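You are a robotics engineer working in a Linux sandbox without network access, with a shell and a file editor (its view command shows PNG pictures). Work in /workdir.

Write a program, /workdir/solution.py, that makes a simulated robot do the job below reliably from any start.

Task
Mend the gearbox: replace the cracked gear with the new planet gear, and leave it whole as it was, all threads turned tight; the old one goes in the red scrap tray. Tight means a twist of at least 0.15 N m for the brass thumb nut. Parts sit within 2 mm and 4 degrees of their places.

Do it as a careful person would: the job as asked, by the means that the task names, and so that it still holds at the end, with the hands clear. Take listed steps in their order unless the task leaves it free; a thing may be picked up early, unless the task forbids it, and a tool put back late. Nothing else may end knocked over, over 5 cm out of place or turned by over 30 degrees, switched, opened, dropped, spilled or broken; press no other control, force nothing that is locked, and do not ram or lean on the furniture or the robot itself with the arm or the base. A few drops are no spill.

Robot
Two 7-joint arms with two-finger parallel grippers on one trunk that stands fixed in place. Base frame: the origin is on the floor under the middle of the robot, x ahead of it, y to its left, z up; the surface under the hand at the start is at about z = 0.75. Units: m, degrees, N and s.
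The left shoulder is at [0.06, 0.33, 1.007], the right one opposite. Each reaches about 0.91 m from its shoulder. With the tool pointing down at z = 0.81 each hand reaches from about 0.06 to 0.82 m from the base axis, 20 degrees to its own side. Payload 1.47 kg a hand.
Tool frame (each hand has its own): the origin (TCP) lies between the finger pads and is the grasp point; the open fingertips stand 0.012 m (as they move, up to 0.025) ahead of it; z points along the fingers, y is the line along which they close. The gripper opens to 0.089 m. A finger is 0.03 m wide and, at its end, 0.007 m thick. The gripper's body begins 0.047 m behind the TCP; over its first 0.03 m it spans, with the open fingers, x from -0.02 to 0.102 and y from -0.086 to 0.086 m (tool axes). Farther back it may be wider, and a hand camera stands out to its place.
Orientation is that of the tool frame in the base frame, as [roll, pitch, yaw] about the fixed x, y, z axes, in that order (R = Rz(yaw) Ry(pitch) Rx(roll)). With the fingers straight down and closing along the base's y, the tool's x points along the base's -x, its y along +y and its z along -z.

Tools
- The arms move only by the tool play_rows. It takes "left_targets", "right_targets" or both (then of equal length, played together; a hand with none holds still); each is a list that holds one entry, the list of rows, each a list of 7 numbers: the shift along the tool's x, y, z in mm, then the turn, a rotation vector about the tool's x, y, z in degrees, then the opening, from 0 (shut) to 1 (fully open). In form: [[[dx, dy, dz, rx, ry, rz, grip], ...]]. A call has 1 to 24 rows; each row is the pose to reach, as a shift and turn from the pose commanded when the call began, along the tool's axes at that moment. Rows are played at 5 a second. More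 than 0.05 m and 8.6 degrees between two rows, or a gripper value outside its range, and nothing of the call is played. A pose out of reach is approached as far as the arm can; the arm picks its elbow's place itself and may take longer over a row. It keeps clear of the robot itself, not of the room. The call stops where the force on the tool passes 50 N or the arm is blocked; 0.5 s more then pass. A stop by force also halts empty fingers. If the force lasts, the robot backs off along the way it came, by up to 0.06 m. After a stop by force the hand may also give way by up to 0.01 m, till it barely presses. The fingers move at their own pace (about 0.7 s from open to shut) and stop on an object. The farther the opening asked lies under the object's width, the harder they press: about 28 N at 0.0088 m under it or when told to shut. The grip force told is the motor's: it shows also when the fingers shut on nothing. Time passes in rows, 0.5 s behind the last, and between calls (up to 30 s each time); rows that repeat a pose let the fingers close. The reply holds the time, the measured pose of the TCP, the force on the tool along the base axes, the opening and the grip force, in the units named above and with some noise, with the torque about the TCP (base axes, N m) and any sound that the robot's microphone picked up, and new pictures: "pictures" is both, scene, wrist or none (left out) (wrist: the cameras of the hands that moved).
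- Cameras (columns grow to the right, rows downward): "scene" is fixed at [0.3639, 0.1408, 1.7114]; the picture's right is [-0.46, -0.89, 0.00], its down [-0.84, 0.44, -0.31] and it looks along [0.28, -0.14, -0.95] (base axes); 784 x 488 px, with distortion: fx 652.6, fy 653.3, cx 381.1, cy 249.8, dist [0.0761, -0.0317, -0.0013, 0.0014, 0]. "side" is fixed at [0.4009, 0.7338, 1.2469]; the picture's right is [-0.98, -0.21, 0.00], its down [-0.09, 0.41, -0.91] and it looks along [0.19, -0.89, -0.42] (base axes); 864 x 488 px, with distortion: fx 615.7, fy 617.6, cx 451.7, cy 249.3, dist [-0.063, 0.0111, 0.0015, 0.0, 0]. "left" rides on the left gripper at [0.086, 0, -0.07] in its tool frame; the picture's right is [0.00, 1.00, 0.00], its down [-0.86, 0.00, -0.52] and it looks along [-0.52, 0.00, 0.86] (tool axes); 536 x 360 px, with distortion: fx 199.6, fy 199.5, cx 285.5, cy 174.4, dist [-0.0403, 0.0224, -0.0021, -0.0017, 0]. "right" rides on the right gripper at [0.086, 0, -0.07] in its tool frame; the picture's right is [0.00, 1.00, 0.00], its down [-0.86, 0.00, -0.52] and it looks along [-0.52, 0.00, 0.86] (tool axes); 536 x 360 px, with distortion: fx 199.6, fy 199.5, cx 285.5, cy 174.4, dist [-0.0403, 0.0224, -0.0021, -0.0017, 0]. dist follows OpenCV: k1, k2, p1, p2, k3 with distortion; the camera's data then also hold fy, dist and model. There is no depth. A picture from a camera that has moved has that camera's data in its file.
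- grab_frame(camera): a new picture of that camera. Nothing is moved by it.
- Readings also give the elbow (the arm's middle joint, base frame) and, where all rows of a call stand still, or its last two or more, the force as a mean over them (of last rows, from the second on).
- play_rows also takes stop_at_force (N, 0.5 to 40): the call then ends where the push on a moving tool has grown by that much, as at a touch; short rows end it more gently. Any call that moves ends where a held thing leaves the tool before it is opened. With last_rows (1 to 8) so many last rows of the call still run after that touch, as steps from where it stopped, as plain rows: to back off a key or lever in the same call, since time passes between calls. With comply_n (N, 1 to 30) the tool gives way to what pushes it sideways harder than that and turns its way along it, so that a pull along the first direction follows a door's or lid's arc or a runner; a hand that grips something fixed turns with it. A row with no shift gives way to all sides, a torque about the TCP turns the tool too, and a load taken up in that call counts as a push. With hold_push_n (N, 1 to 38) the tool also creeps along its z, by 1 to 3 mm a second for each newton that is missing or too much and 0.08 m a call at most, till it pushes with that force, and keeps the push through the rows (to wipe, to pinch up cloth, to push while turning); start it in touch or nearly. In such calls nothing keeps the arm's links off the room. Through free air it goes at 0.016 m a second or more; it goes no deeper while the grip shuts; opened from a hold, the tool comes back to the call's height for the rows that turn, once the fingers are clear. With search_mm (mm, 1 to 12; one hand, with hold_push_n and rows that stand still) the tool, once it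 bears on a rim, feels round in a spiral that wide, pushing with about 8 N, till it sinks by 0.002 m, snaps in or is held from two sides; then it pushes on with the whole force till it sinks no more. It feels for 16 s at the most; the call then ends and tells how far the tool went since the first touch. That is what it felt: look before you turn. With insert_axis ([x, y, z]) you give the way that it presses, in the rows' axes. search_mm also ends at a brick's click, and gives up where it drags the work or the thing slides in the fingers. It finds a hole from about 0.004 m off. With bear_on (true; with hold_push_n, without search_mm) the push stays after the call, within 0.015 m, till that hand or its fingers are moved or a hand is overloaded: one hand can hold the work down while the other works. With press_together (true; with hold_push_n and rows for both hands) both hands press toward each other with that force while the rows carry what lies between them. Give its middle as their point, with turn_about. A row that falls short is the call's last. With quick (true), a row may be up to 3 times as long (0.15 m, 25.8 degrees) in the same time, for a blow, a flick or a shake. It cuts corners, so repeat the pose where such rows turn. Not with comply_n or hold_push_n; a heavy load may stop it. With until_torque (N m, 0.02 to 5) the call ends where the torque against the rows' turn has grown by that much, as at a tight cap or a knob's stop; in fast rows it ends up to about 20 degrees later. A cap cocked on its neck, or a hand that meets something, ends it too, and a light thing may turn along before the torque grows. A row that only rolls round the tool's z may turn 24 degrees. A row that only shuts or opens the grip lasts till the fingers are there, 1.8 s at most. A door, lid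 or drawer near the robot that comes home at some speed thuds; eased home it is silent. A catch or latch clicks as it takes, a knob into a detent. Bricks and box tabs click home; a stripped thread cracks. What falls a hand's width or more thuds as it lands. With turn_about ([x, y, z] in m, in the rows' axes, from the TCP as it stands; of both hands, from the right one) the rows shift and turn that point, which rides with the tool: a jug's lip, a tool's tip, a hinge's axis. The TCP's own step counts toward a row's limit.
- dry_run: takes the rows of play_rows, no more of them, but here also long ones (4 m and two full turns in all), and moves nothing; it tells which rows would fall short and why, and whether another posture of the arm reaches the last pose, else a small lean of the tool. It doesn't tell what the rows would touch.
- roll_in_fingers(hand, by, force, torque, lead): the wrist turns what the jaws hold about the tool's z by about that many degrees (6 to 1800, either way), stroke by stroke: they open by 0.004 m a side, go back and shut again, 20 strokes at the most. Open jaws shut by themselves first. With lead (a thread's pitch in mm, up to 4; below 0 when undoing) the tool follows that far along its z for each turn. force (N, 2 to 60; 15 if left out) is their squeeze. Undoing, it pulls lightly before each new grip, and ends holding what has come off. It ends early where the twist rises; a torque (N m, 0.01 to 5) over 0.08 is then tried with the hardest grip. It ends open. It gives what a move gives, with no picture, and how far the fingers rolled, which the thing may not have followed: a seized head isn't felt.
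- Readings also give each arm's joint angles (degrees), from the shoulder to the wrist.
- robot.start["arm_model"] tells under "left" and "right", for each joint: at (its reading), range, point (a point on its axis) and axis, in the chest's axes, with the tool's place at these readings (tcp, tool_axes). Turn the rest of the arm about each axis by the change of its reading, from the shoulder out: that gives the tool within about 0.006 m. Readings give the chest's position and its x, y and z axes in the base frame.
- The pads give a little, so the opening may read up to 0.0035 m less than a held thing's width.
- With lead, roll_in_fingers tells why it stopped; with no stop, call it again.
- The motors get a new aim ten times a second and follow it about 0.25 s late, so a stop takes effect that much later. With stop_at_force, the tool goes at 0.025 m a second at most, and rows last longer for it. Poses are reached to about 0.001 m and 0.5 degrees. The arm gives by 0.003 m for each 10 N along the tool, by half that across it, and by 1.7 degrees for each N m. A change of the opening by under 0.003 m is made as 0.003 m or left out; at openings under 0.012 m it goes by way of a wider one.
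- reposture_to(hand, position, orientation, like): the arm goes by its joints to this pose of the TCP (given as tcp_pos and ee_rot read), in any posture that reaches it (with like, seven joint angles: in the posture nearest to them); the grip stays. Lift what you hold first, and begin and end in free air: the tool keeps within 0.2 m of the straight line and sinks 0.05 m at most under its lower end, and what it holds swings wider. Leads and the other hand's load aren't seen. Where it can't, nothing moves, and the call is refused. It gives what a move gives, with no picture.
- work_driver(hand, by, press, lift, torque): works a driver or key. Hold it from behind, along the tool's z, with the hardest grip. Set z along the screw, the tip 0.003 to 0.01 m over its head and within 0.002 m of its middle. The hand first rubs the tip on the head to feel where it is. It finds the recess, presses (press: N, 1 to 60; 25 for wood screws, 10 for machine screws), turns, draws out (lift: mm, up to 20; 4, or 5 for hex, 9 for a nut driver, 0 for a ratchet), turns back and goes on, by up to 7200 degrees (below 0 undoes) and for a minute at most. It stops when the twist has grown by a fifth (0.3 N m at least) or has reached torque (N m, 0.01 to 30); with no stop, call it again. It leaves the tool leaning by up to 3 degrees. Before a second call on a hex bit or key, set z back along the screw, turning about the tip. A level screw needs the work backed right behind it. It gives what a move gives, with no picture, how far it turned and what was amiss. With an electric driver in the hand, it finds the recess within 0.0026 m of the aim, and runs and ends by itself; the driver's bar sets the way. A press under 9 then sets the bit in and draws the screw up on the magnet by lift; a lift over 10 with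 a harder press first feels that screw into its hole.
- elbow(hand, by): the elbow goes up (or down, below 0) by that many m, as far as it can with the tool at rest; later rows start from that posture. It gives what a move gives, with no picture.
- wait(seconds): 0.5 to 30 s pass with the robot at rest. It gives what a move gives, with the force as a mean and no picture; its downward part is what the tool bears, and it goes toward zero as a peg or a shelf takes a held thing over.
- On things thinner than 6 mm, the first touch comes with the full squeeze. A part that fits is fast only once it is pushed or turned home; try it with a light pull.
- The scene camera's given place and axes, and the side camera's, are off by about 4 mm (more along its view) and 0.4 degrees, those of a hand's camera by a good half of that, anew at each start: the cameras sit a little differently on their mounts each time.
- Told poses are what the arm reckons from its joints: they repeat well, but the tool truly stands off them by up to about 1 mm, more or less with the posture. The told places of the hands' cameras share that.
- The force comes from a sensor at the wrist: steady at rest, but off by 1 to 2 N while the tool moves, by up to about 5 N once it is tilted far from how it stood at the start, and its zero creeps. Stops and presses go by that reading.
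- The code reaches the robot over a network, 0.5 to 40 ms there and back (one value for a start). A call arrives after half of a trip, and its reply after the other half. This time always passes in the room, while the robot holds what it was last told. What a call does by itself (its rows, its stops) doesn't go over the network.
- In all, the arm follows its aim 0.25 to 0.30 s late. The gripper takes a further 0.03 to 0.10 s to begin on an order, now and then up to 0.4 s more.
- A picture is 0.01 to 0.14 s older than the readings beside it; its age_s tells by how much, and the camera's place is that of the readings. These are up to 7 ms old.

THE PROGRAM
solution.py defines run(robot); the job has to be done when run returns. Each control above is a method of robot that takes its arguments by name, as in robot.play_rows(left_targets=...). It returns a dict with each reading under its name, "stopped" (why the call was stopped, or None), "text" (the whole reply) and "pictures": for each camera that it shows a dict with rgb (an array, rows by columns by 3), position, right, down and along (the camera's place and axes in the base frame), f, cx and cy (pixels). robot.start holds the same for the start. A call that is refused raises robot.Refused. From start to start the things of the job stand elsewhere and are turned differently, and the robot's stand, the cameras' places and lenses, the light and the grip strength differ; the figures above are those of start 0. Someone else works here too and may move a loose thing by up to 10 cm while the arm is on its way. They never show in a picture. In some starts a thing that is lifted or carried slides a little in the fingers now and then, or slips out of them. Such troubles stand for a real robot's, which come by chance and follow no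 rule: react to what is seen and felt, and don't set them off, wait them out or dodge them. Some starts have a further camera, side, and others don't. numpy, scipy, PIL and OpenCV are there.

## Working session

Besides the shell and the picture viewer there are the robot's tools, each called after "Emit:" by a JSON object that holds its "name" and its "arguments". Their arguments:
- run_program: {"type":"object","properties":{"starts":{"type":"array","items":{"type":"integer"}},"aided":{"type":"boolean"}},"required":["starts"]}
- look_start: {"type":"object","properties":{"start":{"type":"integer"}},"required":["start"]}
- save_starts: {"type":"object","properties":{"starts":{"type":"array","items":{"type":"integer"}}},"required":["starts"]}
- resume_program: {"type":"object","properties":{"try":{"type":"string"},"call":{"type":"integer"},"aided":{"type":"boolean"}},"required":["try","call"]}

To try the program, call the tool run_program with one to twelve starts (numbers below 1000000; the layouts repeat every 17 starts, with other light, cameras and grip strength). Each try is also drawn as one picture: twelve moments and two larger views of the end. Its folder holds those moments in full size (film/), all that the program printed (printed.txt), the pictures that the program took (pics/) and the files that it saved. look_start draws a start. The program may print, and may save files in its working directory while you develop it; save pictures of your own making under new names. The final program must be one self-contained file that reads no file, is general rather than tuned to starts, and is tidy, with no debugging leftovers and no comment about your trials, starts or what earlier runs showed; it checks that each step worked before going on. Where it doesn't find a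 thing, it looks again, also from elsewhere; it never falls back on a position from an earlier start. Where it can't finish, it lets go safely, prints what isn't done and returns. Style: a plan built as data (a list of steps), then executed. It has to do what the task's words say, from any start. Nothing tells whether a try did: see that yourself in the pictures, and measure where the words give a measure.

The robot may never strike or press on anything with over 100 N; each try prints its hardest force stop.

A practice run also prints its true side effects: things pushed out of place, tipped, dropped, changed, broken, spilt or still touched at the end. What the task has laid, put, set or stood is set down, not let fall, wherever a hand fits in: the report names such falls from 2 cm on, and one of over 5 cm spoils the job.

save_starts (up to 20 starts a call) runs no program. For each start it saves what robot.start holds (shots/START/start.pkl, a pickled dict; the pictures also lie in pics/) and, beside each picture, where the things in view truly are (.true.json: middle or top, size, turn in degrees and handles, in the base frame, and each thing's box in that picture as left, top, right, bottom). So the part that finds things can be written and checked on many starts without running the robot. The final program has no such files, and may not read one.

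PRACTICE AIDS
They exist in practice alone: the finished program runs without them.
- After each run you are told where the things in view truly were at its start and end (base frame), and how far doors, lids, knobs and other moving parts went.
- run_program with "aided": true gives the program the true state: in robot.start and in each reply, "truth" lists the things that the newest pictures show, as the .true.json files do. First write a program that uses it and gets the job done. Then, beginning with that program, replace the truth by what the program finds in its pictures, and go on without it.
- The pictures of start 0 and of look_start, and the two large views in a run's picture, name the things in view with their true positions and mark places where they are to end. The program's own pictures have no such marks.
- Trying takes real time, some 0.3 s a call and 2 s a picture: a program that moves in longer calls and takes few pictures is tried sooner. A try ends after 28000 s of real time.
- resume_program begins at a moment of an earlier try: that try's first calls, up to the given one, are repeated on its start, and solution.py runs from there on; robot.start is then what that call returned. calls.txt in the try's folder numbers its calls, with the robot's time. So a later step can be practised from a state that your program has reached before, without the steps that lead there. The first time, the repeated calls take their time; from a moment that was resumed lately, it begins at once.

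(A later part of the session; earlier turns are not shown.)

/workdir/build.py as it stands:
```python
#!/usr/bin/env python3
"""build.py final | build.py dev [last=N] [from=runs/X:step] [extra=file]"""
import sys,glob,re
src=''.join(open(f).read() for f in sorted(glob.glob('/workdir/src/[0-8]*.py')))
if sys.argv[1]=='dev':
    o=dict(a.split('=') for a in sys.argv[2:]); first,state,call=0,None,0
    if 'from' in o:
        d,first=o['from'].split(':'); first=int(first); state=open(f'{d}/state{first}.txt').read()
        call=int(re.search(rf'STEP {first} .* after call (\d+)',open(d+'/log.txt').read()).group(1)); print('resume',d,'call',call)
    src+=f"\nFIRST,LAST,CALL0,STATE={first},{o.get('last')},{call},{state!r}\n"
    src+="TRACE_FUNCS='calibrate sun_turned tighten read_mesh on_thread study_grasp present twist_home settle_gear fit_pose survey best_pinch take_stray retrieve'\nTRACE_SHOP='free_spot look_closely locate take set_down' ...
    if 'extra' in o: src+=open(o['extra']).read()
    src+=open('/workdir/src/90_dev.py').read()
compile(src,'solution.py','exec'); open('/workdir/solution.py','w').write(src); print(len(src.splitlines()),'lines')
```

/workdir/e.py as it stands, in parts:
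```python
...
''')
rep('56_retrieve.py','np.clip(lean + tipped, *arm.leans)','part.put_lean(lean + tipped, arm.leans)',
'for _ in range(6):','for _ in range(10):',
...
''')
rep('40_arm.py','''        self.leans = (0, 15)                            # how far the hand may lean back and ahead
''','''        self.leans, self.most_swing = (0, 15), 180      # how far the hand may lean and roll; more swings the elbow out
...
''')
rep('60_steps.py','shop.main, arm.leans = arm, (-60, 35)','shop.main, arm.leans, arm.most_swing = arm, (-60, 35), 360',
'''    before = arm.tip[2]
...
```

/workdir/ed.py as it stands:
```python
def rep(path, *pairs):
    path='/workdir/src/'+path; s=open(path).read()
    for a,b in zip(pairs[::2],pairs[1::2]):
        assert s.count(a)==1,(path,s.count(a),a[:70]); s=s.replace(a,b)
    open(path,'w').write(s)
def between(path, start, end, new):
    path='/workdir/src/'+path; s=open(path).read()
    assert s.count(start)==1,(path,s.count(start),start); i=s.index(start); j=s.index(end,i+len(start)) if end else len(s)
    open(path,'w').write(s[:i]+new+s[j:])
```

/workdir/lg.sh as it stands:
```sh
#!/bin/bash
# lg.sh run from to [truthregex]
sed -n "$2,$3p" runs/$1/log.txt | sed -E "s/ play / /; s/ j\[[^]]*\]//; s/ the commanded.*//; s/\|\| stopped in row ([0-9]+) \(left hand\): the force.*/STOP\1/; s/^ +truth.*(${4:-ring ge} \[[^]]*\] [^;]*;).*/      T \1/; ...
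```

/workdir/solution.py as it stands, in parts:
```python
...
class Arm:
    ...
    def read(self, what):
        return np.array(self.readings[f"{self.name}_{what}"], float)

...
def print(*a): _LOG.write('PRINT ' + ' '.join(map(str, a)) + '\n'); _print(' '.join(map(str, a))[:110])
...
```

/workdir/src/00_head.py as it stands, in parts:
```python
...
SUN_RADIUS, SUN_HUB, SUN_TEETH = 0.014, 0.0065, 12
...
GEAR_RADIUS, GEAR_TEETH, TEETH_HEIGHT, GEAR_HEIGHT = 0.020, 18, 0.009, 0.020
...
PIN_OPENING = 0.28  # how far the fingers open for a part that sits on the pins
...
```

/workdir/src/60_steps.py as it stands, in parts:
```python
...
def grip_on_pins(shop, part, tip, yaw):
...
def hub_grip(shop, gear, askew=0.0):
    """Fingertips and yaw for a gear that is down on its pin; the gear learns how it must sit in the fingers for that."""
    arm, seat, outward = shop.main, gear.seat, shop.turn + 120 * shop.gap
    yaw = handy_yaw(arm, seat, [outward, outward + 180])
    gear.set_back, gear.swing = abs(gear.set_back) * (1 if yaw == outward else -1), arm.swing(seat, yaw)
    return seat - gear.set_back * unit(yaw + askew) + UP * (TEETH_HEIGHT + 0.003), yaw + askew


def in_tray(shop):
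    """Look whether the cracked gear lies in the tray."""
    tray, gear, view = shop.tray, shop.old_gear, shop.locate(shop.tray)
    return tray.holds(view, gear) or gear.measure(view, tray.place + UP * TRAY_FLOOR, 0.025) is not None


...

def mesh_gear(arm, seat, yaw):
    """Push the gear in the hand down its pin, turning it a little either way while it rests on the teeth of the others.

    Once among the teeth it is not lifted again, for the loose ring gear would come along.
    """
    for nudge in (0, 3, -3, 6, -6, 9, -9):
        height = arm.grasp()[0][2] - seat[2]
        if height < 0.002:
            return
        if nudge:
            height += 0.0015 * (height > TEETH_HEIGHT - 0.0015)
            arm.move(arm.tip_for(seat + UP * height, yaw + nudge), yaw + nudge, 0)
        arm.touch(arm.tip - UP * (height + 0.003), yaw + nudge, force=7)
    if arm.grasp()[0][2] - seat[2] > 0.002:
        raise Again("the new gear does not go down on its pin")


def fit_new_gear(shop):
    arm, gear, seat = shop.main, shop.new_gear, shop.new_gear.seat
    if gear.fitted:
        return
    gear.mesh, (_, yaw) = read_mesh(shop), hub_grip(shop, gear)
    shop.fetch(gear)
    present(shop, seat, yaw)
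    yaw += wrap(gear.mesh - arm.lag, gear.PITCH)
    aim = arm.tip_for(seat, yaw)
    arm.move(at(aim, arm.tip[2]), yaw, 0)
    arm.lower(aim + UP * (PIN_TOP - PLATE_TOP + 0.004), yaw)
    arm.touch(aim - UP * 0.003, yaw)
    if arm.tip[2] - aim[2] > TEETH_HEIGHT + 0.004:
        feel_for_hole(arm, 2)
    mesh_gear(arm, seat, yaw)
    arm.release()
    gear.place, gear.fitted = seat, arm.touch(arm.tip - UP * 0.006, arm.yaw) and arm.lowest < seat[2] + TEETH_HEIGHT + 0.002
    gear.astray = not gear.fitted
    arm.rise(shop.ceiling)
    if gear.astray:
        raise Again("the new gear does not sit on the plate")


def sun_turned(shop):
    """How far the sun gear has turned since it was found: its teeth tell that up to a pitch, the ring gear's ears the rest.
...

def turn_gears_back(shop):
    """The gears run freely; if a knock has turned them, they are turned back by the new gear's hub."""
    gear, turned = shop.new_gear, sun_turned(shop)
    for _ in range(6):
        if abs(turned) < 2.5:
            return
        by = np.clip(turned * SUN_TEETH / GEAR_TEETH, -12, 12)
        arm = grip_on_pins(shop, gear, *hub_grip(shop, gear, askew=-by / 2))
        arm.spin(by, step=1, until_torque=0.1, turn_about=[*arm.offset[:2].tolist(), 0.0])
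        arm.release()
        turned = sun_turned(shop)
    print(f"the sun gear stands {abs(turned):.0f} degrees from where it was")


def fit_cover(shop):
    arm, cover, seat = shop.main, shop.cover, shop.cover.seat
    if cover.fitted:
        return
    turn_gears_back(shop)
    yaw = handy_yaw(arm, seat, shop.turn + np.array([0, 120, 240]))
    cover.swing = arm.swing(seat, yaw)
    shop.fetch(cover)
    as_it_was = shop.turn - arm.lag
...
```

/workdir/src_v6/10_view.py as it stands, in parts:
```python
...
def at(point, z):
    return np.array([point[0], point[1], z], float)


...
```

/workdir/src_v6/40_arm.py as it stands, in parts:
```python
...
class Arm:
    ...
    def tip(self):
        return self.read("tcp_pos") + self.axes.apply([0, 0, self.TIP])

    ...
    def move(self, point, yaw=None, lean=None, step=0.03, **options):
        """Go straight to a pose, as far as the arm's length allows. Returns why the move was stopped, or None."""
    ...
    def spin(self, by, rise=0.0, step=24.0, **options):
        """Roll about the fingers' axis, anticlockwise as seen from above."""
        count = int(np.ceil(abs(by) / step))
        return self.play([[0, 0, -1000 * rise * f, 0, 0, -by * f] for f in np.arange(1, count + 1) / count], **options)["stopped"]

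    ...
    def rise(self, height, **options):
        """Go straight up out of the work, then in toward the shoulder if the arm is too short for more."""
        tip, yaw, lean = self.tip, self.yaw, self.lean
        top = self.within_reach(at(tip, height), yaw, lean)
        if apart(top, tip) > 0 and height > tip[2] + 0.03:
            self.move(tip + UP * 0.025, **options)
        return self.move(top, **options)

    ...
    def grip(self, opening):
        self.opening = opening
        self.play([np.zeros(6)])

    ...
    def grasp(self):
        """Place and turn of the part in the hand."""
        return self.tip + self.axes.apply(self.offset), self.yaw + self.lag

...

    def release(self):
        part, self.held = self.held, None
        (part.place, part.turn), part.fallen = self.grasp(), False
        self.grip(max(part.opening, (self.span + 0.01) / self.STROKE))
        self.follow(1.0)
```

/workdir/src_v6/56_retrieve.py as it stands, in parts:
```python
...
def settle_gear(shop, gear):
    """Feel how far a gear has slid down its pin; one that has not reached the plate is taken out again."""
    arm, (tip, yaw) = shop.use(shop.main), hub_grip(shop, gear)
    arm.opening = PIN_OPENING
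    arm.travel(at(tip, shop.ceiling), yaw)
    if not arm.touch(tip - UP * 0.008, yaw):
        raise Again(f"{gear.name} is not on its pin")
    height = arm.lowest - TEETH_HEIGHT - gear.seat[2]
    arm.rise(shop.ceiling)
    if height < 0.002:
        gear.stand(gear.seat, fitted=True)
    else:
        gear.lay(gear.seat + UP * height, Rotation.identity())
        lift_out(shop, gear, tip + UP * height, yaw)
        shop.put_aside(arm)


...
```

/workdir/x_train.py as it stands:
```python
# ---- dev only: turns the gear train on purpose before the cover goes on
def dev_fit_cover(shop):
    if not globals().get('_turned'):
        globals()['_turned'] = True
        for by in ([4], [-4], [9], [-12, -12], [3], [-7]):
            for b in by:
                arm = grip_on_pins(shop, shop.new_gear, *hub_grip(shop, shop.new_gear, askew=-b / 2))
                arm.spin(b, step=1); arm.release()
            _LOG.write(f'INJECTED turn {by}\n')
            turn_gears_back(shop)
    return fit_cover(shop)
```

```bash
cd /workdir && cp good_033.py solution.py && for s in 91 89 82 98 92; do echo "== $s"; python3 - $s <<'E'
import re,sys
L=open(f'runs/034_start{sys.argv[1]}/log.txt').read().split('\n'); tr=''; out=[]; up=False
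for i,l in enumerate(L):
    if l.startswith('      truth'): tr=l
    elif l.startswith('INJ'): out.append('\n '+l[9:])
    elif l.startswith('  sun_turned'):
        s=re.search(r'sun gea \[[^\]]*\] (-?\d+)',tr).group(1); r=re.search(r'ring ge \[([^\]]*)\] (\S+);',tr)
        out.append(f"{float(l.split('=')[1].split()[0]):.1f}(true {int(s)+90}, ring {r.group(2)})")
        if int(r.group(1).split(',')[2])>812: out.append(f'UP at line {i+1}'); break
print(' '.join(out))
E
done
```

```text
== 91

 turn [4] -4.4(true -4, ring -90/0) -34.5(true -34, ring -84/8) UP at line 381
== 89

 turn [4] -0.5(true 0, ring -90/0) 
 turn [-4] -1.0(true -1, ring -90/0) 
 turn [9] 37.4(true 38, ring -95/8) UP at line 387
== 82

 turn [4] 14.7(true 15, ring -93/6) UP at line 397
== 98

 turn [4] 0.9(true 1, ring -90/0) 
 turn [-4] -0.5(true -1, ring -90/0) 
 turn [9] 46.2(true 47, ring -98/8) UP at line 398
== 92

 turn [4] -2.7(true -3, ring -89/0) -3.8(true -4, ring -89/0) -1.8(true -2, ring -89/0) 
 turn [-4] -30.2(true -30, ring -83/8) UP at line 460
```

```bash
cd /workdir && W=170 ./lg.sh 034_start82 378 397 | grep -v "teeth(\|measure"; echo; W=170 ./lg.sh 034_start91 366 381;  echo; W=170 ./lg.sh 034_start98 384 398
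```

```text
 #266 t432 l n1 [-1.2,-0.2,-0.5,0,0,-0.6,0] -> [671.2,103.6,878.7] [180.0,-0.1,-59.5] F[-0.1,0.7,0.3] T0.0 w18.0 
 #267 t434 l n2 [0.1,-0.1,17.5,0,0,0,0] -> [671.6,103.3,861.9] [180.0,-0.1,-59.5] F[-0.1,0.2,0.6] T0.01 w18.0 stop_at_force=6
 #268 t436 l n15 [0,0.2,14.5,0,0,0,0] -> [672.3,103.2,857.7] [180.0,-0.2,-59.5] F[0.7,-0.1,0] T0.0 w18.0 stop_at_force=2.5 STOP7
 #269 t456 l n4 [0,0,0,0,0,0,0] -> [672.9,103.1,837.3] [179.7,0.5,-58.7] F[-2.5,-1.7,4.5] T0.04 w18.0 hold_push_n=4 search_mm=2 || the left tool went since the first touc
 #270 t458 l n1 [0,0,0,0,0,0,0.3] -> [672.8,103.2,837.1] [179.7,0.5,-58.7] F[0,0.3,0.3] T0.01 w28.8 
 #271 t459 l n7 [-0.2,0.1,6.0,0.3,0.5,0,0.3] -> [673.3,105.6,836.4] [-180.0,0.3,-59.0] F[-0.1,0.2,0.4] T01 w28.8 stop_at_force=2.5 STOP2
 #272 t460 l n2 [-0.3,0,-53.7,0,0,0,0.3] -> [673.1,105.8,889.3] [-180.0,0.3,-59.1] F[-0.1,0.3,-0.3] T0.0 w28.8 
STEP 11 fit_cover[] after call 272 t460
 #273 t461 l n1 [2.0,2.1,-0.1,0,0.3,3.0,0.3] -> [673.2,102.9,890.1] [-179.9,0.3,-62.2] F[0.1,0.1,0.1] T0.0 w24.8 
 #274 t463 l n6 [0,0.1,52.0,0,0,0,0.3] -> [672.9,103.4,837.9] [180.0,0.3,-62.2] F[0,0.4,0.6] T0.0 w24.8 stop_at_force=6
 #275 t464 l n1 [0,0,0,0,0,0,0] -> [672.6,103.1,837.8] [180.0,0.3,-62.2] F[-1.3,-0.1,0.4] T0.01 w18.0 
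 #276 t466 l n4 [0,0,0,0,0,-4.0,0] -> [672.7,103.3,837.9] [-179.8,0.2,-58.0] F[-0.1,0.3,0.2] T0.0 w18.0 
 #277 t467 l n1 [0,0,0,0,0,0,0.3] -> [672.7,103.3,837.9] [-179.8,0.2,-58.0] F[-0.1,0.2,0.2] T0.0 w28.8 
INJECTED turn [4]
 #278 t468 l n2 [-0.2,-0.3,-52.2,-0.2,0,0,0.6] -> [672.7,103.8,889.9] [179.9,-0.1,-58.0] F[-0.5,0.1,0.2] T0.0 w52.8 
 #279 t469 l n3 [0,0,0,0,0,68.8,0.6] -> [672.9,103.6,890.4] [-179.9,0.1,-127.1] F[-0.1,0.4,0.3] T0.0 w52.8 
 #280 t471 l n6 [-25.3,-48.3,-0.1,0.1,0,45.0,0.6] -> [726.2,94.0,890.9] [-179.8,0.2,-171.9] F[-0.1,0.2,0.7] T0.0 w52.8 
 #281 t472 l n2 [0,0,0,0,0,0,0.6] -> [726.2,94.2,890.4] [-179.8,0.2,-171.8] F[0,0.2,0.4] T01 w52.8 pictures=wrist
 T ring ge [684,81,817] -93/6;
 sun_turned() = 14.71

 #260 t414 l n2 [0,0,0,0,0,0,0.6] -> [646.5,84.7,890.5] [180.0,0,-175.3] F[0,0.3,0.6] T0.01 w52.7 pictures=wrist
 T ring ge [585,81,811] -90/0;
 sun_turned() = -4.366
 #261 t416 l n7 [71.4,24.4,0,0,0,-45.1,0.3] -> [572.5,103.4,890.4] [-179.7,0.1,-130.2] F[0.4,0.1,0] T0.01 w24.8 
 #262 t417 l n3 [0,0,0,0,0,-71.7,0.3] -> [573.3,103.6,890.4] [179.8,-0.1,-58.5] F[0.3,0.4,0.1] T0.02 w24.8 
 #263 t418 l n1 [0.1,0,0,0,0,0,0.3] -> [573.1,103.3,890.3] [179.8,-0.1,-58.8] F[0.3,0.2,0.1] T0.01 w24.8 
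 #264 t421 l n6 [0,0,52.0,0,0,0,0.3] -> [573.0,103.6,838.0] [179.8,-0.1,-58.8] F[0.4,0.4,0.5] T0.02 w24.8 stop_at_force=6
 #265 t422 l n1 [0,0,0,0,0,0,0] -> [572.7,103.1,838.0] [179.8,-0.1,-58.8] F[0.6,0.6,0.5] T0.02 w17.7 
 #266 t423 l n3 [0,0,0,0,0,2.9,0] -> [572.6,102.7,838.2] [179.8,0,-61.8] F[0.3,0.8,0.5] T0.02 w17.7 until_torque=0.1 turn_about=[0026321119459302945,00020523798556265478,
 #267 t424 l n1 [0,0,0,0,0,0,0.3] -> [572.6,102.7,838.2] [179.8,0,-61.8] F[0.3,0.5,0.5] T0.02 w28.8 
 #268 t425 l n2 [0,0.3,-52.4,0.2,0,0,0.6] -> [572.5,102.6,890.5] [-179.9,-0.2,-61.5] F[0.4,0.2,0.2] T0.02 w52.7 
 #269 t426 l n3 [0,0,0,0,0,68.9,0.6] -> [572.6,102.3,890.2] [-179.8,0,-130.7] F[0.1,0.1,-0.1] T0.02 w52.7 
 #270 t428 l n6 [-34.2,-67.8,0,-0.1,0,44.7,0.6] -> [646.1,84.8,891.4] [179.9,0.1,-175.2] F[0,0.5,0.1] T0.02 w52.7 
 #271 t429 l n2 [0,0,0,0,0,0,0.6] -> [646.1,84.7,891.5] [179.9,0.2,-175.1] F[0.2,0.4,0.2] T0.02 w52.7 pictures=wrist
 T ring ge [582,86,818] -84/8;
 sun_turned() = -34.53

 sun_turned() = -0.455
 #274 t441 l n7 [75.1,22.2,0.1,0,0,-45.1,0.3] -> [572.1,4.1,889.8] [-180.0,0.3,-138.3] F[0.3,-0.4,0.3] T0.0 w24.9 
 #275 t443 l n4 [0,0,0,0,0,-74.3,0.3] -> [572.0,3.6,890.3] [180.0,0.1,-63.8] F[0.4,-0.4,0.3] T01 w24.9 
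 #276 t444 l n1 [0.1,0,0.1,0,0,0.1,0.3] -> [571.9,3.6,889.6] [180.0,0.1,-64.0] F[0.5,-0.5,0.6] T0.0 w24.9 
 #277 t446 l n6 [0,0,52.0,0,0,0,0.3] -> [572.6,3.5,837.8] [180.0,0.1,-64.0] F[0.4,-0.4,0.5] T0.0 w24.9 stop_at_force=6
 #278 t447 l n1 [0,0,0,0,0,0,0] -> [572.4,3.5,837.6] [180.0,0.1,-64.3] F[0.1,-0.7,0.5] T0.0 w18.1 
 #279 t450 l n9 [0,0,0,0,0,-9.0,0] -> [572.8,3.8,837.6] [180.0,0.1,-55.1] F[0.7,-0.2,0.5] T01 w18.1 
 #280 t450 l n1 [0,0,0,0,0,0,0.3] -> [572.8,3.8,837.6] [180.0,0.1,-55.1] F[0.4,-0.3,0.4] T0.0 w28.9 
INJECTED turn [9]
 #281 t452 l n2 [-0.1,0,-52.3,0,0,0,0.6] -> [572.5,3.6,890.2] [180.0,0.1,-55.1] F[0.3,-0.2,0.5] T0.0 w52.8 
 #282 t453 l n4 [0,0,0,0,0,83.5,0.6] -> [572.5,3.5,890.2] [-179.8,0.2,-139.1] F[0.4,-0.2,0.5] T01 w52.8 
 #283 t455 l n6 [-37.0,-68.7,0,0.1,0,44.9,0.6] -> [645.1,-23.7,890.1] [179.9,0.1,176.3] F[0.3,-0.3,0.4] T01 w52.8 
 #284 t456 l n2 [0,0,0,0,0,0,0.6] -> [645.5,-24.0,889.9] [179.8,0.2,176.5] F[0.4,-0.4,0.4] T0.0 w52.8 pictures=wrist
 T ring ge [582,-10,818] -98/8;
 sun_turned() = 46.21
```

```bash
cd /workdir && python3 - <<'E'
from ed import *
rep('40_arm.py','''    def release(self):
        part, self.held = self.held, None
        (part.place, part.turn), part.fallen = self.grasp(), False
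        self.grip(max(part.opening, (self.span + 0.01) / self.STROKE))
''','''    def release(self, opening=None):
        part, self.held = self.held, None
        (part.place, part.turn), part.fallen = self.grasp(), False
        self.grip(opening or max(part.opening, (self.span + 0.01) / self.STROKE))
''')
rep('60_steps.py',
'''def in_tray(shop):''','''def leave_hub(shop, gear):
    """Come up from a gear on its pin, with the open fingers set square first: askew, they would lift the loose ring gear."""
    arm, (tip, yaw) = shop.main, hub_grip(shop, gear)
    arm.move(at(tip, arm.tip[2] + 0.002), yaw, 0)
    arm.rise(shop.ceiling)


def in_tray(shop):''',
'''    mesh_gear(arm, seat, yaw)
    arm.release()
''','''    mesh_gear(arm, seat, yaw)
    arm.release(PIN_OPENING)
''',
'''    gear.astray = not gear.fitted
    arm.rise(shop.ceiling)
''','''    gear.astray = not gear.fitted
    leave_hub(shop, gear)
''')
between('60_steps.py','def turn_gears_back(shop):','def fit_cover(shop):','''def turn_gears_back(shop):
    """The gears run freely; if a knock has turned them, they are turned back by the new gear's hub."""
    gear, turned = shop.new_gear, sun_turned(shop)
    for _ in range(6):
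        if abs(turned) > 2.5:
            by = np.clip(turned * SUN_TEETH / GEAR_TEETH + np.sign(turned), -12, 12)    # a degree more, for the teeth's play
            arm = grip_on_pins(shop, gear, *hub_grip(shop, gear, askew=-by / 2))
            arm.spin(by, step=1, until_torque=0.1, turn_about=[*arm.offset[:2].tolist(), 0.0])
            arm.release(PIN_OPENING)
            leave_hub(shop, gear)
            turned = sun_turned(shop)
    if abs(turned) > 4:
        print(f"not done: the sun gear stands {abs(turned):.0f} degrees from where it was")


''')
rep('56_retrieve.py','''    height = arm.lowest - TEETH_HEIGHT - gear.seat[2]
    arm.rise(shop.ceiling)
''','''    height = arm.lowest - TEETH_HEIGHT - gear.seat[2]
    leave_hub(shop, gear)
''')
E
sed -i 's/arm.spin(b, step=1); arm.release()/arm.spin(b, step=1); arm.release(PIN_OPENING); leave_hub(shop, shop.new_gear)/; s/(\[4\], \[-4\], \[9\], \[-12, -12\], \[3\], \[-7\])/([6], [-6], [10], [-12, -12], [5], [-8])/' x_train.py && ./build.py dev last=12 extra=x_train.py
cat > t_train.py <<'E'
import re,sys,glob
for d in sorted(glob.glob(f'runs/{sys.argv[1]}_start*')):
    L=open(d+'/log.txt').read().split('\n'); tr=''; out=[]; last=''
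    for i,l in enumerate(L):
        if l.startswith('      truth'): tr=l
        elif l.startswith('INJ'): out.append(last+'\n '+l[9:])
        elif l.startswith('  sun_turned'):
            s=re.search(r'sun gea \[[^\]]*\] (-?\d+)',tr).group(1); r=re.search(r'ring ge \[([^\]]*)\] (\S+);',tr)
            pl=[(int(y))%20-10 for p,y in re.findall(r'planet  \[([^\]]*)\] (-?\d+)',tr)]
            out.append(f"{float(l.split('=')[1].split()[0]):.1f}({int(s)+90})"); last=f'ring {r.group(2)} planets {pl}'
            if int(r.group(1).split(',')[2])>812: out.append(f'UP at line {i+1}'); break
    print('==',d,' '.join(out),last)
E
```

```text
2085 lines
```

Emit:
{"name": "run_program", "arguments": {"starts": [91,89,82,98,92], "aided": true}}

```text
start 91: the program ran to its end; ended at 893 s after 566 calls; force stops 0; side effects: none; picture: runs/035_start91/film.png
truly, at the start (base frame, m): sun gear middle [0.586, 0.08, 0.811], turned -90.0 degrees; planet gear middle [0.616, 0.08, 0.811], turned 10.0 degrees; planet gear middle [0.551, -0.126, 0.762], turned 149.0 degrees; planet gear middle [0.571, 0.054, 0.811], turned -110.0 degrees; ring gear middle [0.586, 0.08, 0.811], turned -90.0 degrees; gearbox cover middle [0.586, 0.08, 0.826], turned -90.0 degrees; brass thumb nut middle [0.616, 0.08, 0.837], turned -90.0 degrees; brass thumb nut middle [0.571, 0.106, 0.837], turned -90.0 degrees; brass thumb nut middle [0.571, 0.054, 0.837], turned -90.0 degrees; cracked gear middle [0.571, 0.106, 0.811], turned 130.0 degrees; scrap top [0.69, 0.083, 0.756], turned 80.0 degrees; nozzle case middle [0.471, 0.415, 0.773], turned -90.0 degrees; glue stick middle [0.561, 0.415, 0.793], turned -90.0 degrees; grease pot middle [0.471, 0.495, 0.771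], turned -90.0 degrees; red scrap tray middle [0.69, 0.083, 0.763], turned 80.0 degrees; cleaner bottle middle [0.561, 0.495, 0.8], turned -90.0 degrees
truly, at the end (base frame, m): sun gear middle [0.586, 0.08, 0.811], turned -91.0 degrees; planet gear middle [0.616, 0.08, 0.811], turned 11.0 degrees; planet gear middle [0.571, 0.106, 0.811], turned 169.0 degrees; planet gear middle [0.571, 0.054, 0.811], turned -112.0 degrees; ring gear middle [0.585, 0.081, 0.811], turned -90.0 degrees; gearbox cover middle [0.586, 0.08, 0.826], turned -90.0 degrees; brass thumb nut middle [0.637, 0.2, 0.759], turned -112.0 degrees; brass thumb nut middle [0.486, 0.14, 0.759], turned -82.0 degrees; brass thumb nut middle [0.486, 0.01, 0.759], turned -116.0 degrees; cracked gear middle [0.691, 0.082, 0.766], turned 35.0 degrees; scrap top [0.69, 0.083, 0.756], turned 80.0 degrees; red scrap tray middle [0.69, 0.083, 0.763], turned 80.0 degrees; gearbox leaflet middle [0.853, 0.092, 0.885], turned -92.0 degrees; glue stick middle [0.561, 0.415, 0.793], turned -90.0 degrees; cleaner bottle middle [0.561, 0.495, 0.8], turned -90.0 degrees
trying again: the cover slipped out of the fingers
trying again: something was in the way of the left hand
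the gearbox is mended
t=893 calls=566 right elbow min -0.3771

start 89: the program ran to its end; ended at 728 s after 464 calls; force stops 0; side effects: none; picture: runs/035_start89/film.png
truly, at the start (base frame, m): sun gear middle [0.636, -0.02, 0.811], turned -90.0 degrees; planet gear middle [0.666, -0.02, 0.811], turned 10.0 degrees; planet gear middle [0.585, -0.099, 0.762], turned 173.0 degrees; planet gear middle [0.621, -0.046, 0.811], turned -110.0 degrees; ring gear middle [0.636, -0.02, 0.811], turned -90.0 degrees; gearbox cover middle [0.636, -0.02, 0.826], turned -90.0 degrees; brass thumb nut middle [0.666, -0.02, 0.837], turned -90.0 degrees; brass thumb nut middle [0.621, 0.006, 0.837], turned -90.0 degrees; brass thumb nut middle [0.621, -0.046, 0.837], turned -90.0 degrees; cracked gear middle [0.621, 0.006, 0.811], turned 130.0 degrees; scrap top [0.766, -0.19, 0.756], turned -90.0 degrees; nozzle case middle [0.521, 0.315, 0.773], turned -90.0 degrees; glue stick middle [0.611, 0.315, 0.793], turned -90.0 degrees
truly, at the end (base frame, m): sun gear middle [0.636, -0.02, 0.811], turned -91.0 degrees; planet gear middle [0.666, -0.02, 0.811], turned 10.0 degrees; planet gear middle [0.621, 0.006, 0.811], turned 72.0 degrees; planet gear middle [0.621, -0.046, 0.811], turned -113.0 degrees; ring gear middle [0.635, -0.02, 0.811], turned -91.0 degrees; gearbox cover middle [0.636, -0.02, 0.826], turned -90.0 degrees; brass thumb nut middle [0.525, -0.06, 0.759], turned -71.0 degrees; brass thumb nut middle [0.535, 0.051, 0.759], turned -64.0 degrees; brass thumb nut middle [0.526, -0.129, 0.759], turned -77.0 degrees; cracked gear middle [0.765, -0.187, 0.766], turned 81.0 degrees; scrap top [0.766, -0.19, 0.756], turned -90.0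 degrees; red scrap tray middle [0.766, -0.19, 0.763], turned -90.0 degrees; gearbox leaflet middle [0.93, -0.056, 0.885], turned -92.0 degrees; glue stick middle [0.611, 0.315, 0.793], turned -90.0 degrees; nozzle case middle [0.521, 0.315, 0.773], turned -90.0 degrees; grease pot middle [0.521, 0.395, 0.771], turned -90.0 degrees
the gearbox is mended
t=728 calls=464 right elbow min -0.4731

start 82: the program ran to its end; ended at 790 s after 528 calls; force stops 0; side effects: none; picture: runs/035_start82/film.png
truly, at the start (base frame, m): sun gear middle [0.686, 0.08, 0.811], turned -90.0 degrees; planet gear middle [0.716, 0.08, 0.811], turned 10.0 degrees; planet gear middle [0.641, 0.215, 0.762], turned 39.0 degrees; planet gear middle [0.671, 0.054, 0.811], turned -110.0 degrees; ring gear middle [0.686, 0.08, 0.811], turned -90.0 degrees; gearbox cover middle [0.686, 0.08, 0.826], turned -90.0 degrees; brass thumb nut middle [0.716, 0.08, 0.837], turned -90.0 degrees; brass thumb nut middle [0.671, 0.106, 0.837], turned -90.0 degrees; brass thumb nut middle [0.671, 0.054, 0.837], turned -90.0 degrees; cracked gear middle [0.671, 0.106, 0.811], turned 130.0 degrees; scrap top [0.683, -0.119, 0.756], turned 150.0 degrees; nozzle case middle [0.571, 0.415, 0.773], turned -90.0 degrees; glue stick middle [0.661, 0.415, 0.793], turned -90.0 degrees; grease pot middle [0.571, 0.495, 0.771], turned -90.0 degrees
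truly, at the end (base frame, m): sun gear middle [0.686, 0.08, 0.811], turned -89.0 degrees; planet gear middle [0.716, 0.08, 0.811], turned 11.0 degrees; planet gear middle [0.671, 0.106, 0.811], turned 33.0 degrees; planet gear middle [0.671, 0.054, 0.811], turned -113.0 degrees; ring gear middle [0.685, 0.08, 0.811], turned -90.0 degrees; gearbox cover middle [0.686, 0.08, 0.826], turned -90.0 degrees; brass thumb nut middle [0.716, 0.209, 0.759], turned -92.0 degrees; brass thumb nut middle [0.587, 0.15, 0.759], turned -77.0 degrees; brass thumb nut middle [0.586, 0.009, 0.759], turned -132.0 degrees; cracked gear middle [0.684, -0.121, 0.766], turned 6.0 degrees; scrap top [0.683, -0.119, 0.756], turned 150.0 degrees; red scrap tray middle [0.683, -0.119, 0.763], turned 150.0 degrees; gearbox leaflet middle [0.949, -0.011, 0.885], turned -93.0 degrees; glue stick middle [0.661, 0.415, 0.793], turned -90.0 degrees; nozzle case middle [0.571, 0.415, 0.773], turned -90.0 degrees; cleaner bottle middle [0.661, 0.495, 0.8], turned -90.0 degrees
the gearbox is mended
t=790 calls=528 right elbow min -0.3751

start 98: the program ran to its end; ended at 791 s after 509 calls; force stops 0; side effects: none; picture: runs/035_start98/film.png
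truly, at the start (base frame, m): sun gear middle [0.586, -0.02, 0.811], turned -90.0 degrees; planet gear middle [0.616, -0.02, 0.811], turned 10.0 degrees; planet gear middle [0.426, -0.091, 0.76], turned 101.0 degrees; planet gear middle [0.571, -0.046, 0.811], turned -110.0 degrees; ring gear middle [0.586, -0.02, 0.811], turned -90.0 degrees; gearbox cover middle [0.586, -0.02, 0.826], turned -90.0 degrees; brass thumb nut middle [0.616, -0.02, 0.837], turned -90.0 degrees; brass thumb nut middle [0.571, 0.006, 0.837], turned -90.0 degrees; brass thumb nut middle [0.571, -0.046, 0.837], turned -90.0 degrees; cracked gear middle [0.571, 0.006, 0.811], turned 130.0 degrees; scrap top [0.543, 0.101, 0.756], turned -17.0 degrees; red scrap tray middle [0.543, 0.101, 0.763], turned -17.0 degrees; nozzle case middle [0.471, 0.315, 0.773], turned -90.0 degrees; glue stick middle [0.561, 0.315, 0.793], turned -90.0 degrees; grease pot middle [0.471, 0.395, 0.771], turned -90.0 degrees
truly, at the end (base frame, m): sun gear middle [0.586, -0.02, 0.811], turned -89.0 degrees; planet gear middle [0.616, -0.02, 0.811], turned 8.0 degrees; planet gear middle [0.571, 0.006, 0.811], turned 111.0 degrees; planet gear middle [0.571, -0.046, 0.811], turned -114.0 degrees; ring gear middle [0.585, -0.02, 0.811], turned -91.0 degrees; gearbox cover middle [0.586, -0.02, 0.826], turned -90.0 degrees; brass thumb nut middle [0.645, 0.101, 0.759], turned -86.0 degrees; brass thumb nut middle [0.437, 0.1, 0.757], turned -66.0 degrees; brass thumb nut middle [0.486, -0.119, 0.759], turned -75.0 degrees; cracked gear middle [0.545, 0.1, 0.766], turned 172.0 degrees; scrap top [0.543, 0.101, 0.756], turned -17.0 degrees; red scrap tray middle [0.543, 0.101, 0.763], turned -17.0 degrees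; gearbox leaflet middle [0.855, -0.002, 0.885], turned -81.0 degrees; glue stick middle [0.561, 0.315, 0.793], turned -90.0 degrees; nozzle case middle [0.471, 0.315, 0.773], turned -90.0 degrees; cleaner bottle middle [0.561, 0.395, 0.8], turned -90.0 degrees
the gearbox is mended
t=791 calls=509 right elbow min -0.393

start 92: the program ran to its end; ended at 862 s after 544 calls; force stops 0; side effects: none; picture: runs/035_start92/film.png
truly, at the start (base frame, m): sun gear middle [0.636, 0.03, 0.811], turned -90.0 degrees; planet gear middle [0.666, 0.03, 0.811], turned 10.0 degrees; planet gear middle [0.749, -0.088, 0.762], turned -171.0 degrees; planet gear middle [0.621, 0.004, 0.811], turned -110.0 degrees; ring gear middle [0.636, 0.03, 0.811], turned -90.0 degrees; gearbox cover middle [0.636, 0.03, 0.826], turned -90.0 degrees; brass thumb nut middle [0.666, 0.03, 0.837], turned -90.0 degrees; brass thumb nut middle [0.621, 0.056, 0.837], turned -90.0 degrees; brass thumb nut middle [0.621, 0.004, 0.837], turned -90.0 degrees; cracked gear middle [0.621, 0.056, 0.811], turned 130.0 degrees; scrap top [0.62, -0.134, 0.756], turned 148.0 degrees; nozzle case middle [0.521, 0.365, 0.773], turned -90.0 degrees; glue stick middle [0.611, 0.365, 0.793], turned -90.0 degrees; grease pot middle [0.521, 0.445, 0.771], turned -90.0 degrees; cleaner bottle middle [0.611, 0.445, 0.8], turned -90.0 degrees; red scrap tray middle [0.62, -0.134, 0.763], turned 148.0 degrees
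truly, at the end (base frame, m): sun gear middle [0.636, 0.03, 0.811], turned -91.0 degrees; planet gear middle [0.666, 0.03, 0.811], turned 11.0 degrees; planet gear middle [0.621, 0.056, 0.811], turned -146.0 degrees; planet gear middle [0.621, 0.004, 0.811], turned -112.0 degrees; ring gear middle [0.635, 0.03, 0.811], turned -90.0 degrees; gearbox cover middle [0.636, 0.03, 0.826], turned -90.0 degrees; brass thumb nut middle [0.687, 0.15, 0.759], turned -99.0 degrees; brass thumb nut middle [0.536, 0.09, 0.759], turned -82.0 degrees; brass thumb nut middle [0.536, -0.04, 0.759], turned -114.0 degrees; cracked gear middle [0.619, -0.135, 0.766], turned 11.0 degrees; scrap top [0.62, -0.134, 0.756], turned 148.0 degrees; red scrap tray middle [0.62, -0.134, 0.763], turned 148.0 degrees; gearbox leaflet middle [0.907, 0.069, 0.885], turned -86.0 degrees; glue stick middle [0.611, 0.365, 0.793], turned -90.0 degrees; nozzle case middle [0.521, 0.365, 0.773], turned -90.0 degrees
the gearbox is mended
t=862 calls=544 right elbow min -0.4061
```

```bash
cd /workdir && ls && wc -l src/*.py && python3 t_train.py 035 2>&1 | head -80
```

```text
build.py
cases.pkl
dev.py
e.py
e1.py
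e2.py
ed.py
ev.py
exp1.py
exp2.py
exp3.py
exp4.py
exp5.py
exp6.py
exp7.py
explib.py
good_033.py
hard.py
inject.py
lg.sh
meas_cases.pkl
mounts8.pkl
pics
runs
shots
solution.py
src
src_v1
src_v2
src_v3
src_v4
src_v5
src_v6
start0
summ.py
surveys.py
t.py
t_a.py
t_all.py
t_b.py
t_bench.py
t_c.py
t_cal.py
t_col.py
t_false.py
t_fit.py
t_fitlog.py
t_flip.py
t_gear.py
t_h0.py
t_h1.py
t_hard.py
t_meas.py
t_planets.py
t_pocket.py
t_re.py
t_real.py
t_ring.py
t_room.py
t_scores.py
t_show.py
t_sun0.py
t_sun1.py
t_sun2.py
t_teeth.py
t_train.py
t_tray.py
t_twist.py
t_votes.py
tools.py
tray_cases.pkl
v
x1.py
x_data.py
x_drop.py
x_pocket.py
x_train.py
    39 src/00_head.py
   141 src/10_view.py
    72 src/20_find.py
   282 src/30_parts.py
   283 src/40_arm.py
   286 src/50_bench.py
   181 src/55_stray.py
   140 src/56_retrieve.py
   476 src/60_steps.py
    91 src/70_plan.py
    79 src/90_dev.py
  2070 total
== runs/035_start82 
 turn [6] -3.5(-4) -3.1(-3) -1.4(-1) ring -90/0 planets [2, 0, 0]
 turn [-6] 6.3(6) 4.3(5) -0.6(0) ring -90/0 planets [1, 3, -3]
 turn [10] -14.5(-14) -8.6(-9) 1.6(1) ring -90/0 planets [2, -3, 0]
 turn [-12, -12] 34.1(34) 24.0(24) 9.4(10) -2.4(-2) ring -90/0 planets [0, 3, -2]
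 turn [5] -8.2(-8) -6.3(-7) 1.1(1) ring -90/0 planets [2, -3, -1]
 turn [-8] 12.4(12) 7.0(7) 0.4(1) 0.3(1) ring -90/0 planets [1, 3, -3]
== runs/035_start89 
 turn [6] -6.2(-6) -5.5(-5) 0.4(1) ring -91/0 planets [2, -4, -1]
 turn [-6] 8.9(9) 6.5(7) -0.4(0) ring -90/0 planets [0, 2, -3]
 turn [10] -13.1(-13) -4.1(-4) 0.3(0) ring -90/0 planets [2, -3, 0]
 turn [-12, -12] 32.4(32) 22.1(23) 7.3(8) -0.5(0) ring -90/0 planets [-1, 2, -3]
 turn [5] -10.6(-10) -5.6(-5) 1.1(1) ring -90/0 planets [2, -4, -1]
 turn [-8] 11.2(11) 6.8(7) -0.9(-1) -0.9(-1) ring -91/0 planets [0, 2, -3]
== runs/035_start91 
 turn [6] -3.7(-3) -4.4(-4) -0.5(0) ring -90/0 planets [2, -2, -1]
 turn [-6] 2.7(3) 2.6(3) 0.9(2) ring -91/0 planets [0, 0, -3]
 turn [10] -8.7(-8) -5.1(-5) 0.2(1) ring -90/0 planets [2, -4, -1]
 turn [-12, -12] 34.0(35) 25.1(26) 9.3(10) -0.3(1) ring -91/0 planets [-1, 2, -4]
 turn [5] -6.4(-6) -4.1(-4) -5.3(-5) -0.6(0) ring -90/0 planets [3, -3, -1]
 turn [-8] 9.2(10) 6.1(7) -3.0(-3) -2.7(-2) -2.0(-1) -2.0(-1) -1.8(-1) ring -90/0 planets [1, -1, -2]
== runs/035_start92 
 turn [6] -4.0(-3) -4.0(-4) -1.9(-2) ring -90/0 planets [3, -2, -1]
 turn [-6] 2.5(3) 3.1(3) 1.0(1) ring -90/0 planets [2, 1, -2]
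 turn [10] -15.3(-15) -7.9(-8) 1.8(2) ring -90/0 planets [2, -3, 0]
 turn [-12, -12] 34.6(35) 26.4(27) 11.4(12) 0.2(1) ring -90/0 planets [-1, 3, -3]
 turn [5] -7.0(-6) -7.1(-7) 0.8(1) ring -90/0 planets [2, -4, -1]
 turn [-8] 10.6(11) 7.4(8) -1.2(-1) -1.2(-1) ring -90/0 planets [1, 4, -2]
== runs/035_start98 
 turn [6] -3.0(-3) -2.1(-2) ring -90/0 planets [3, 0, -1]
 turn [-6] 4.8(4) 4.2(4) -3.0(-3) -1.9(-2) ring -90/0 planets [1, 1, -1]
 turn [10] -11.6(-11) -5.7(-6) -2.4(-3) ring -90/0 planets [4, -1, 1]
 turn [-12, -12] 31.4(31) 20.6(21) 5.6(6) -1.1(-1) ring -90/0 planets [-1, 2, -3]
 turn [5] -4.6(-5) -6.5(-7) 0.6(0) ring -90/0 planets [3, -3, 0]
 turn [-8] 11.0(11) 4.1(4) 1.2(1) 1.3(1) ring -91/0 planets [-2, 1, -4]
```

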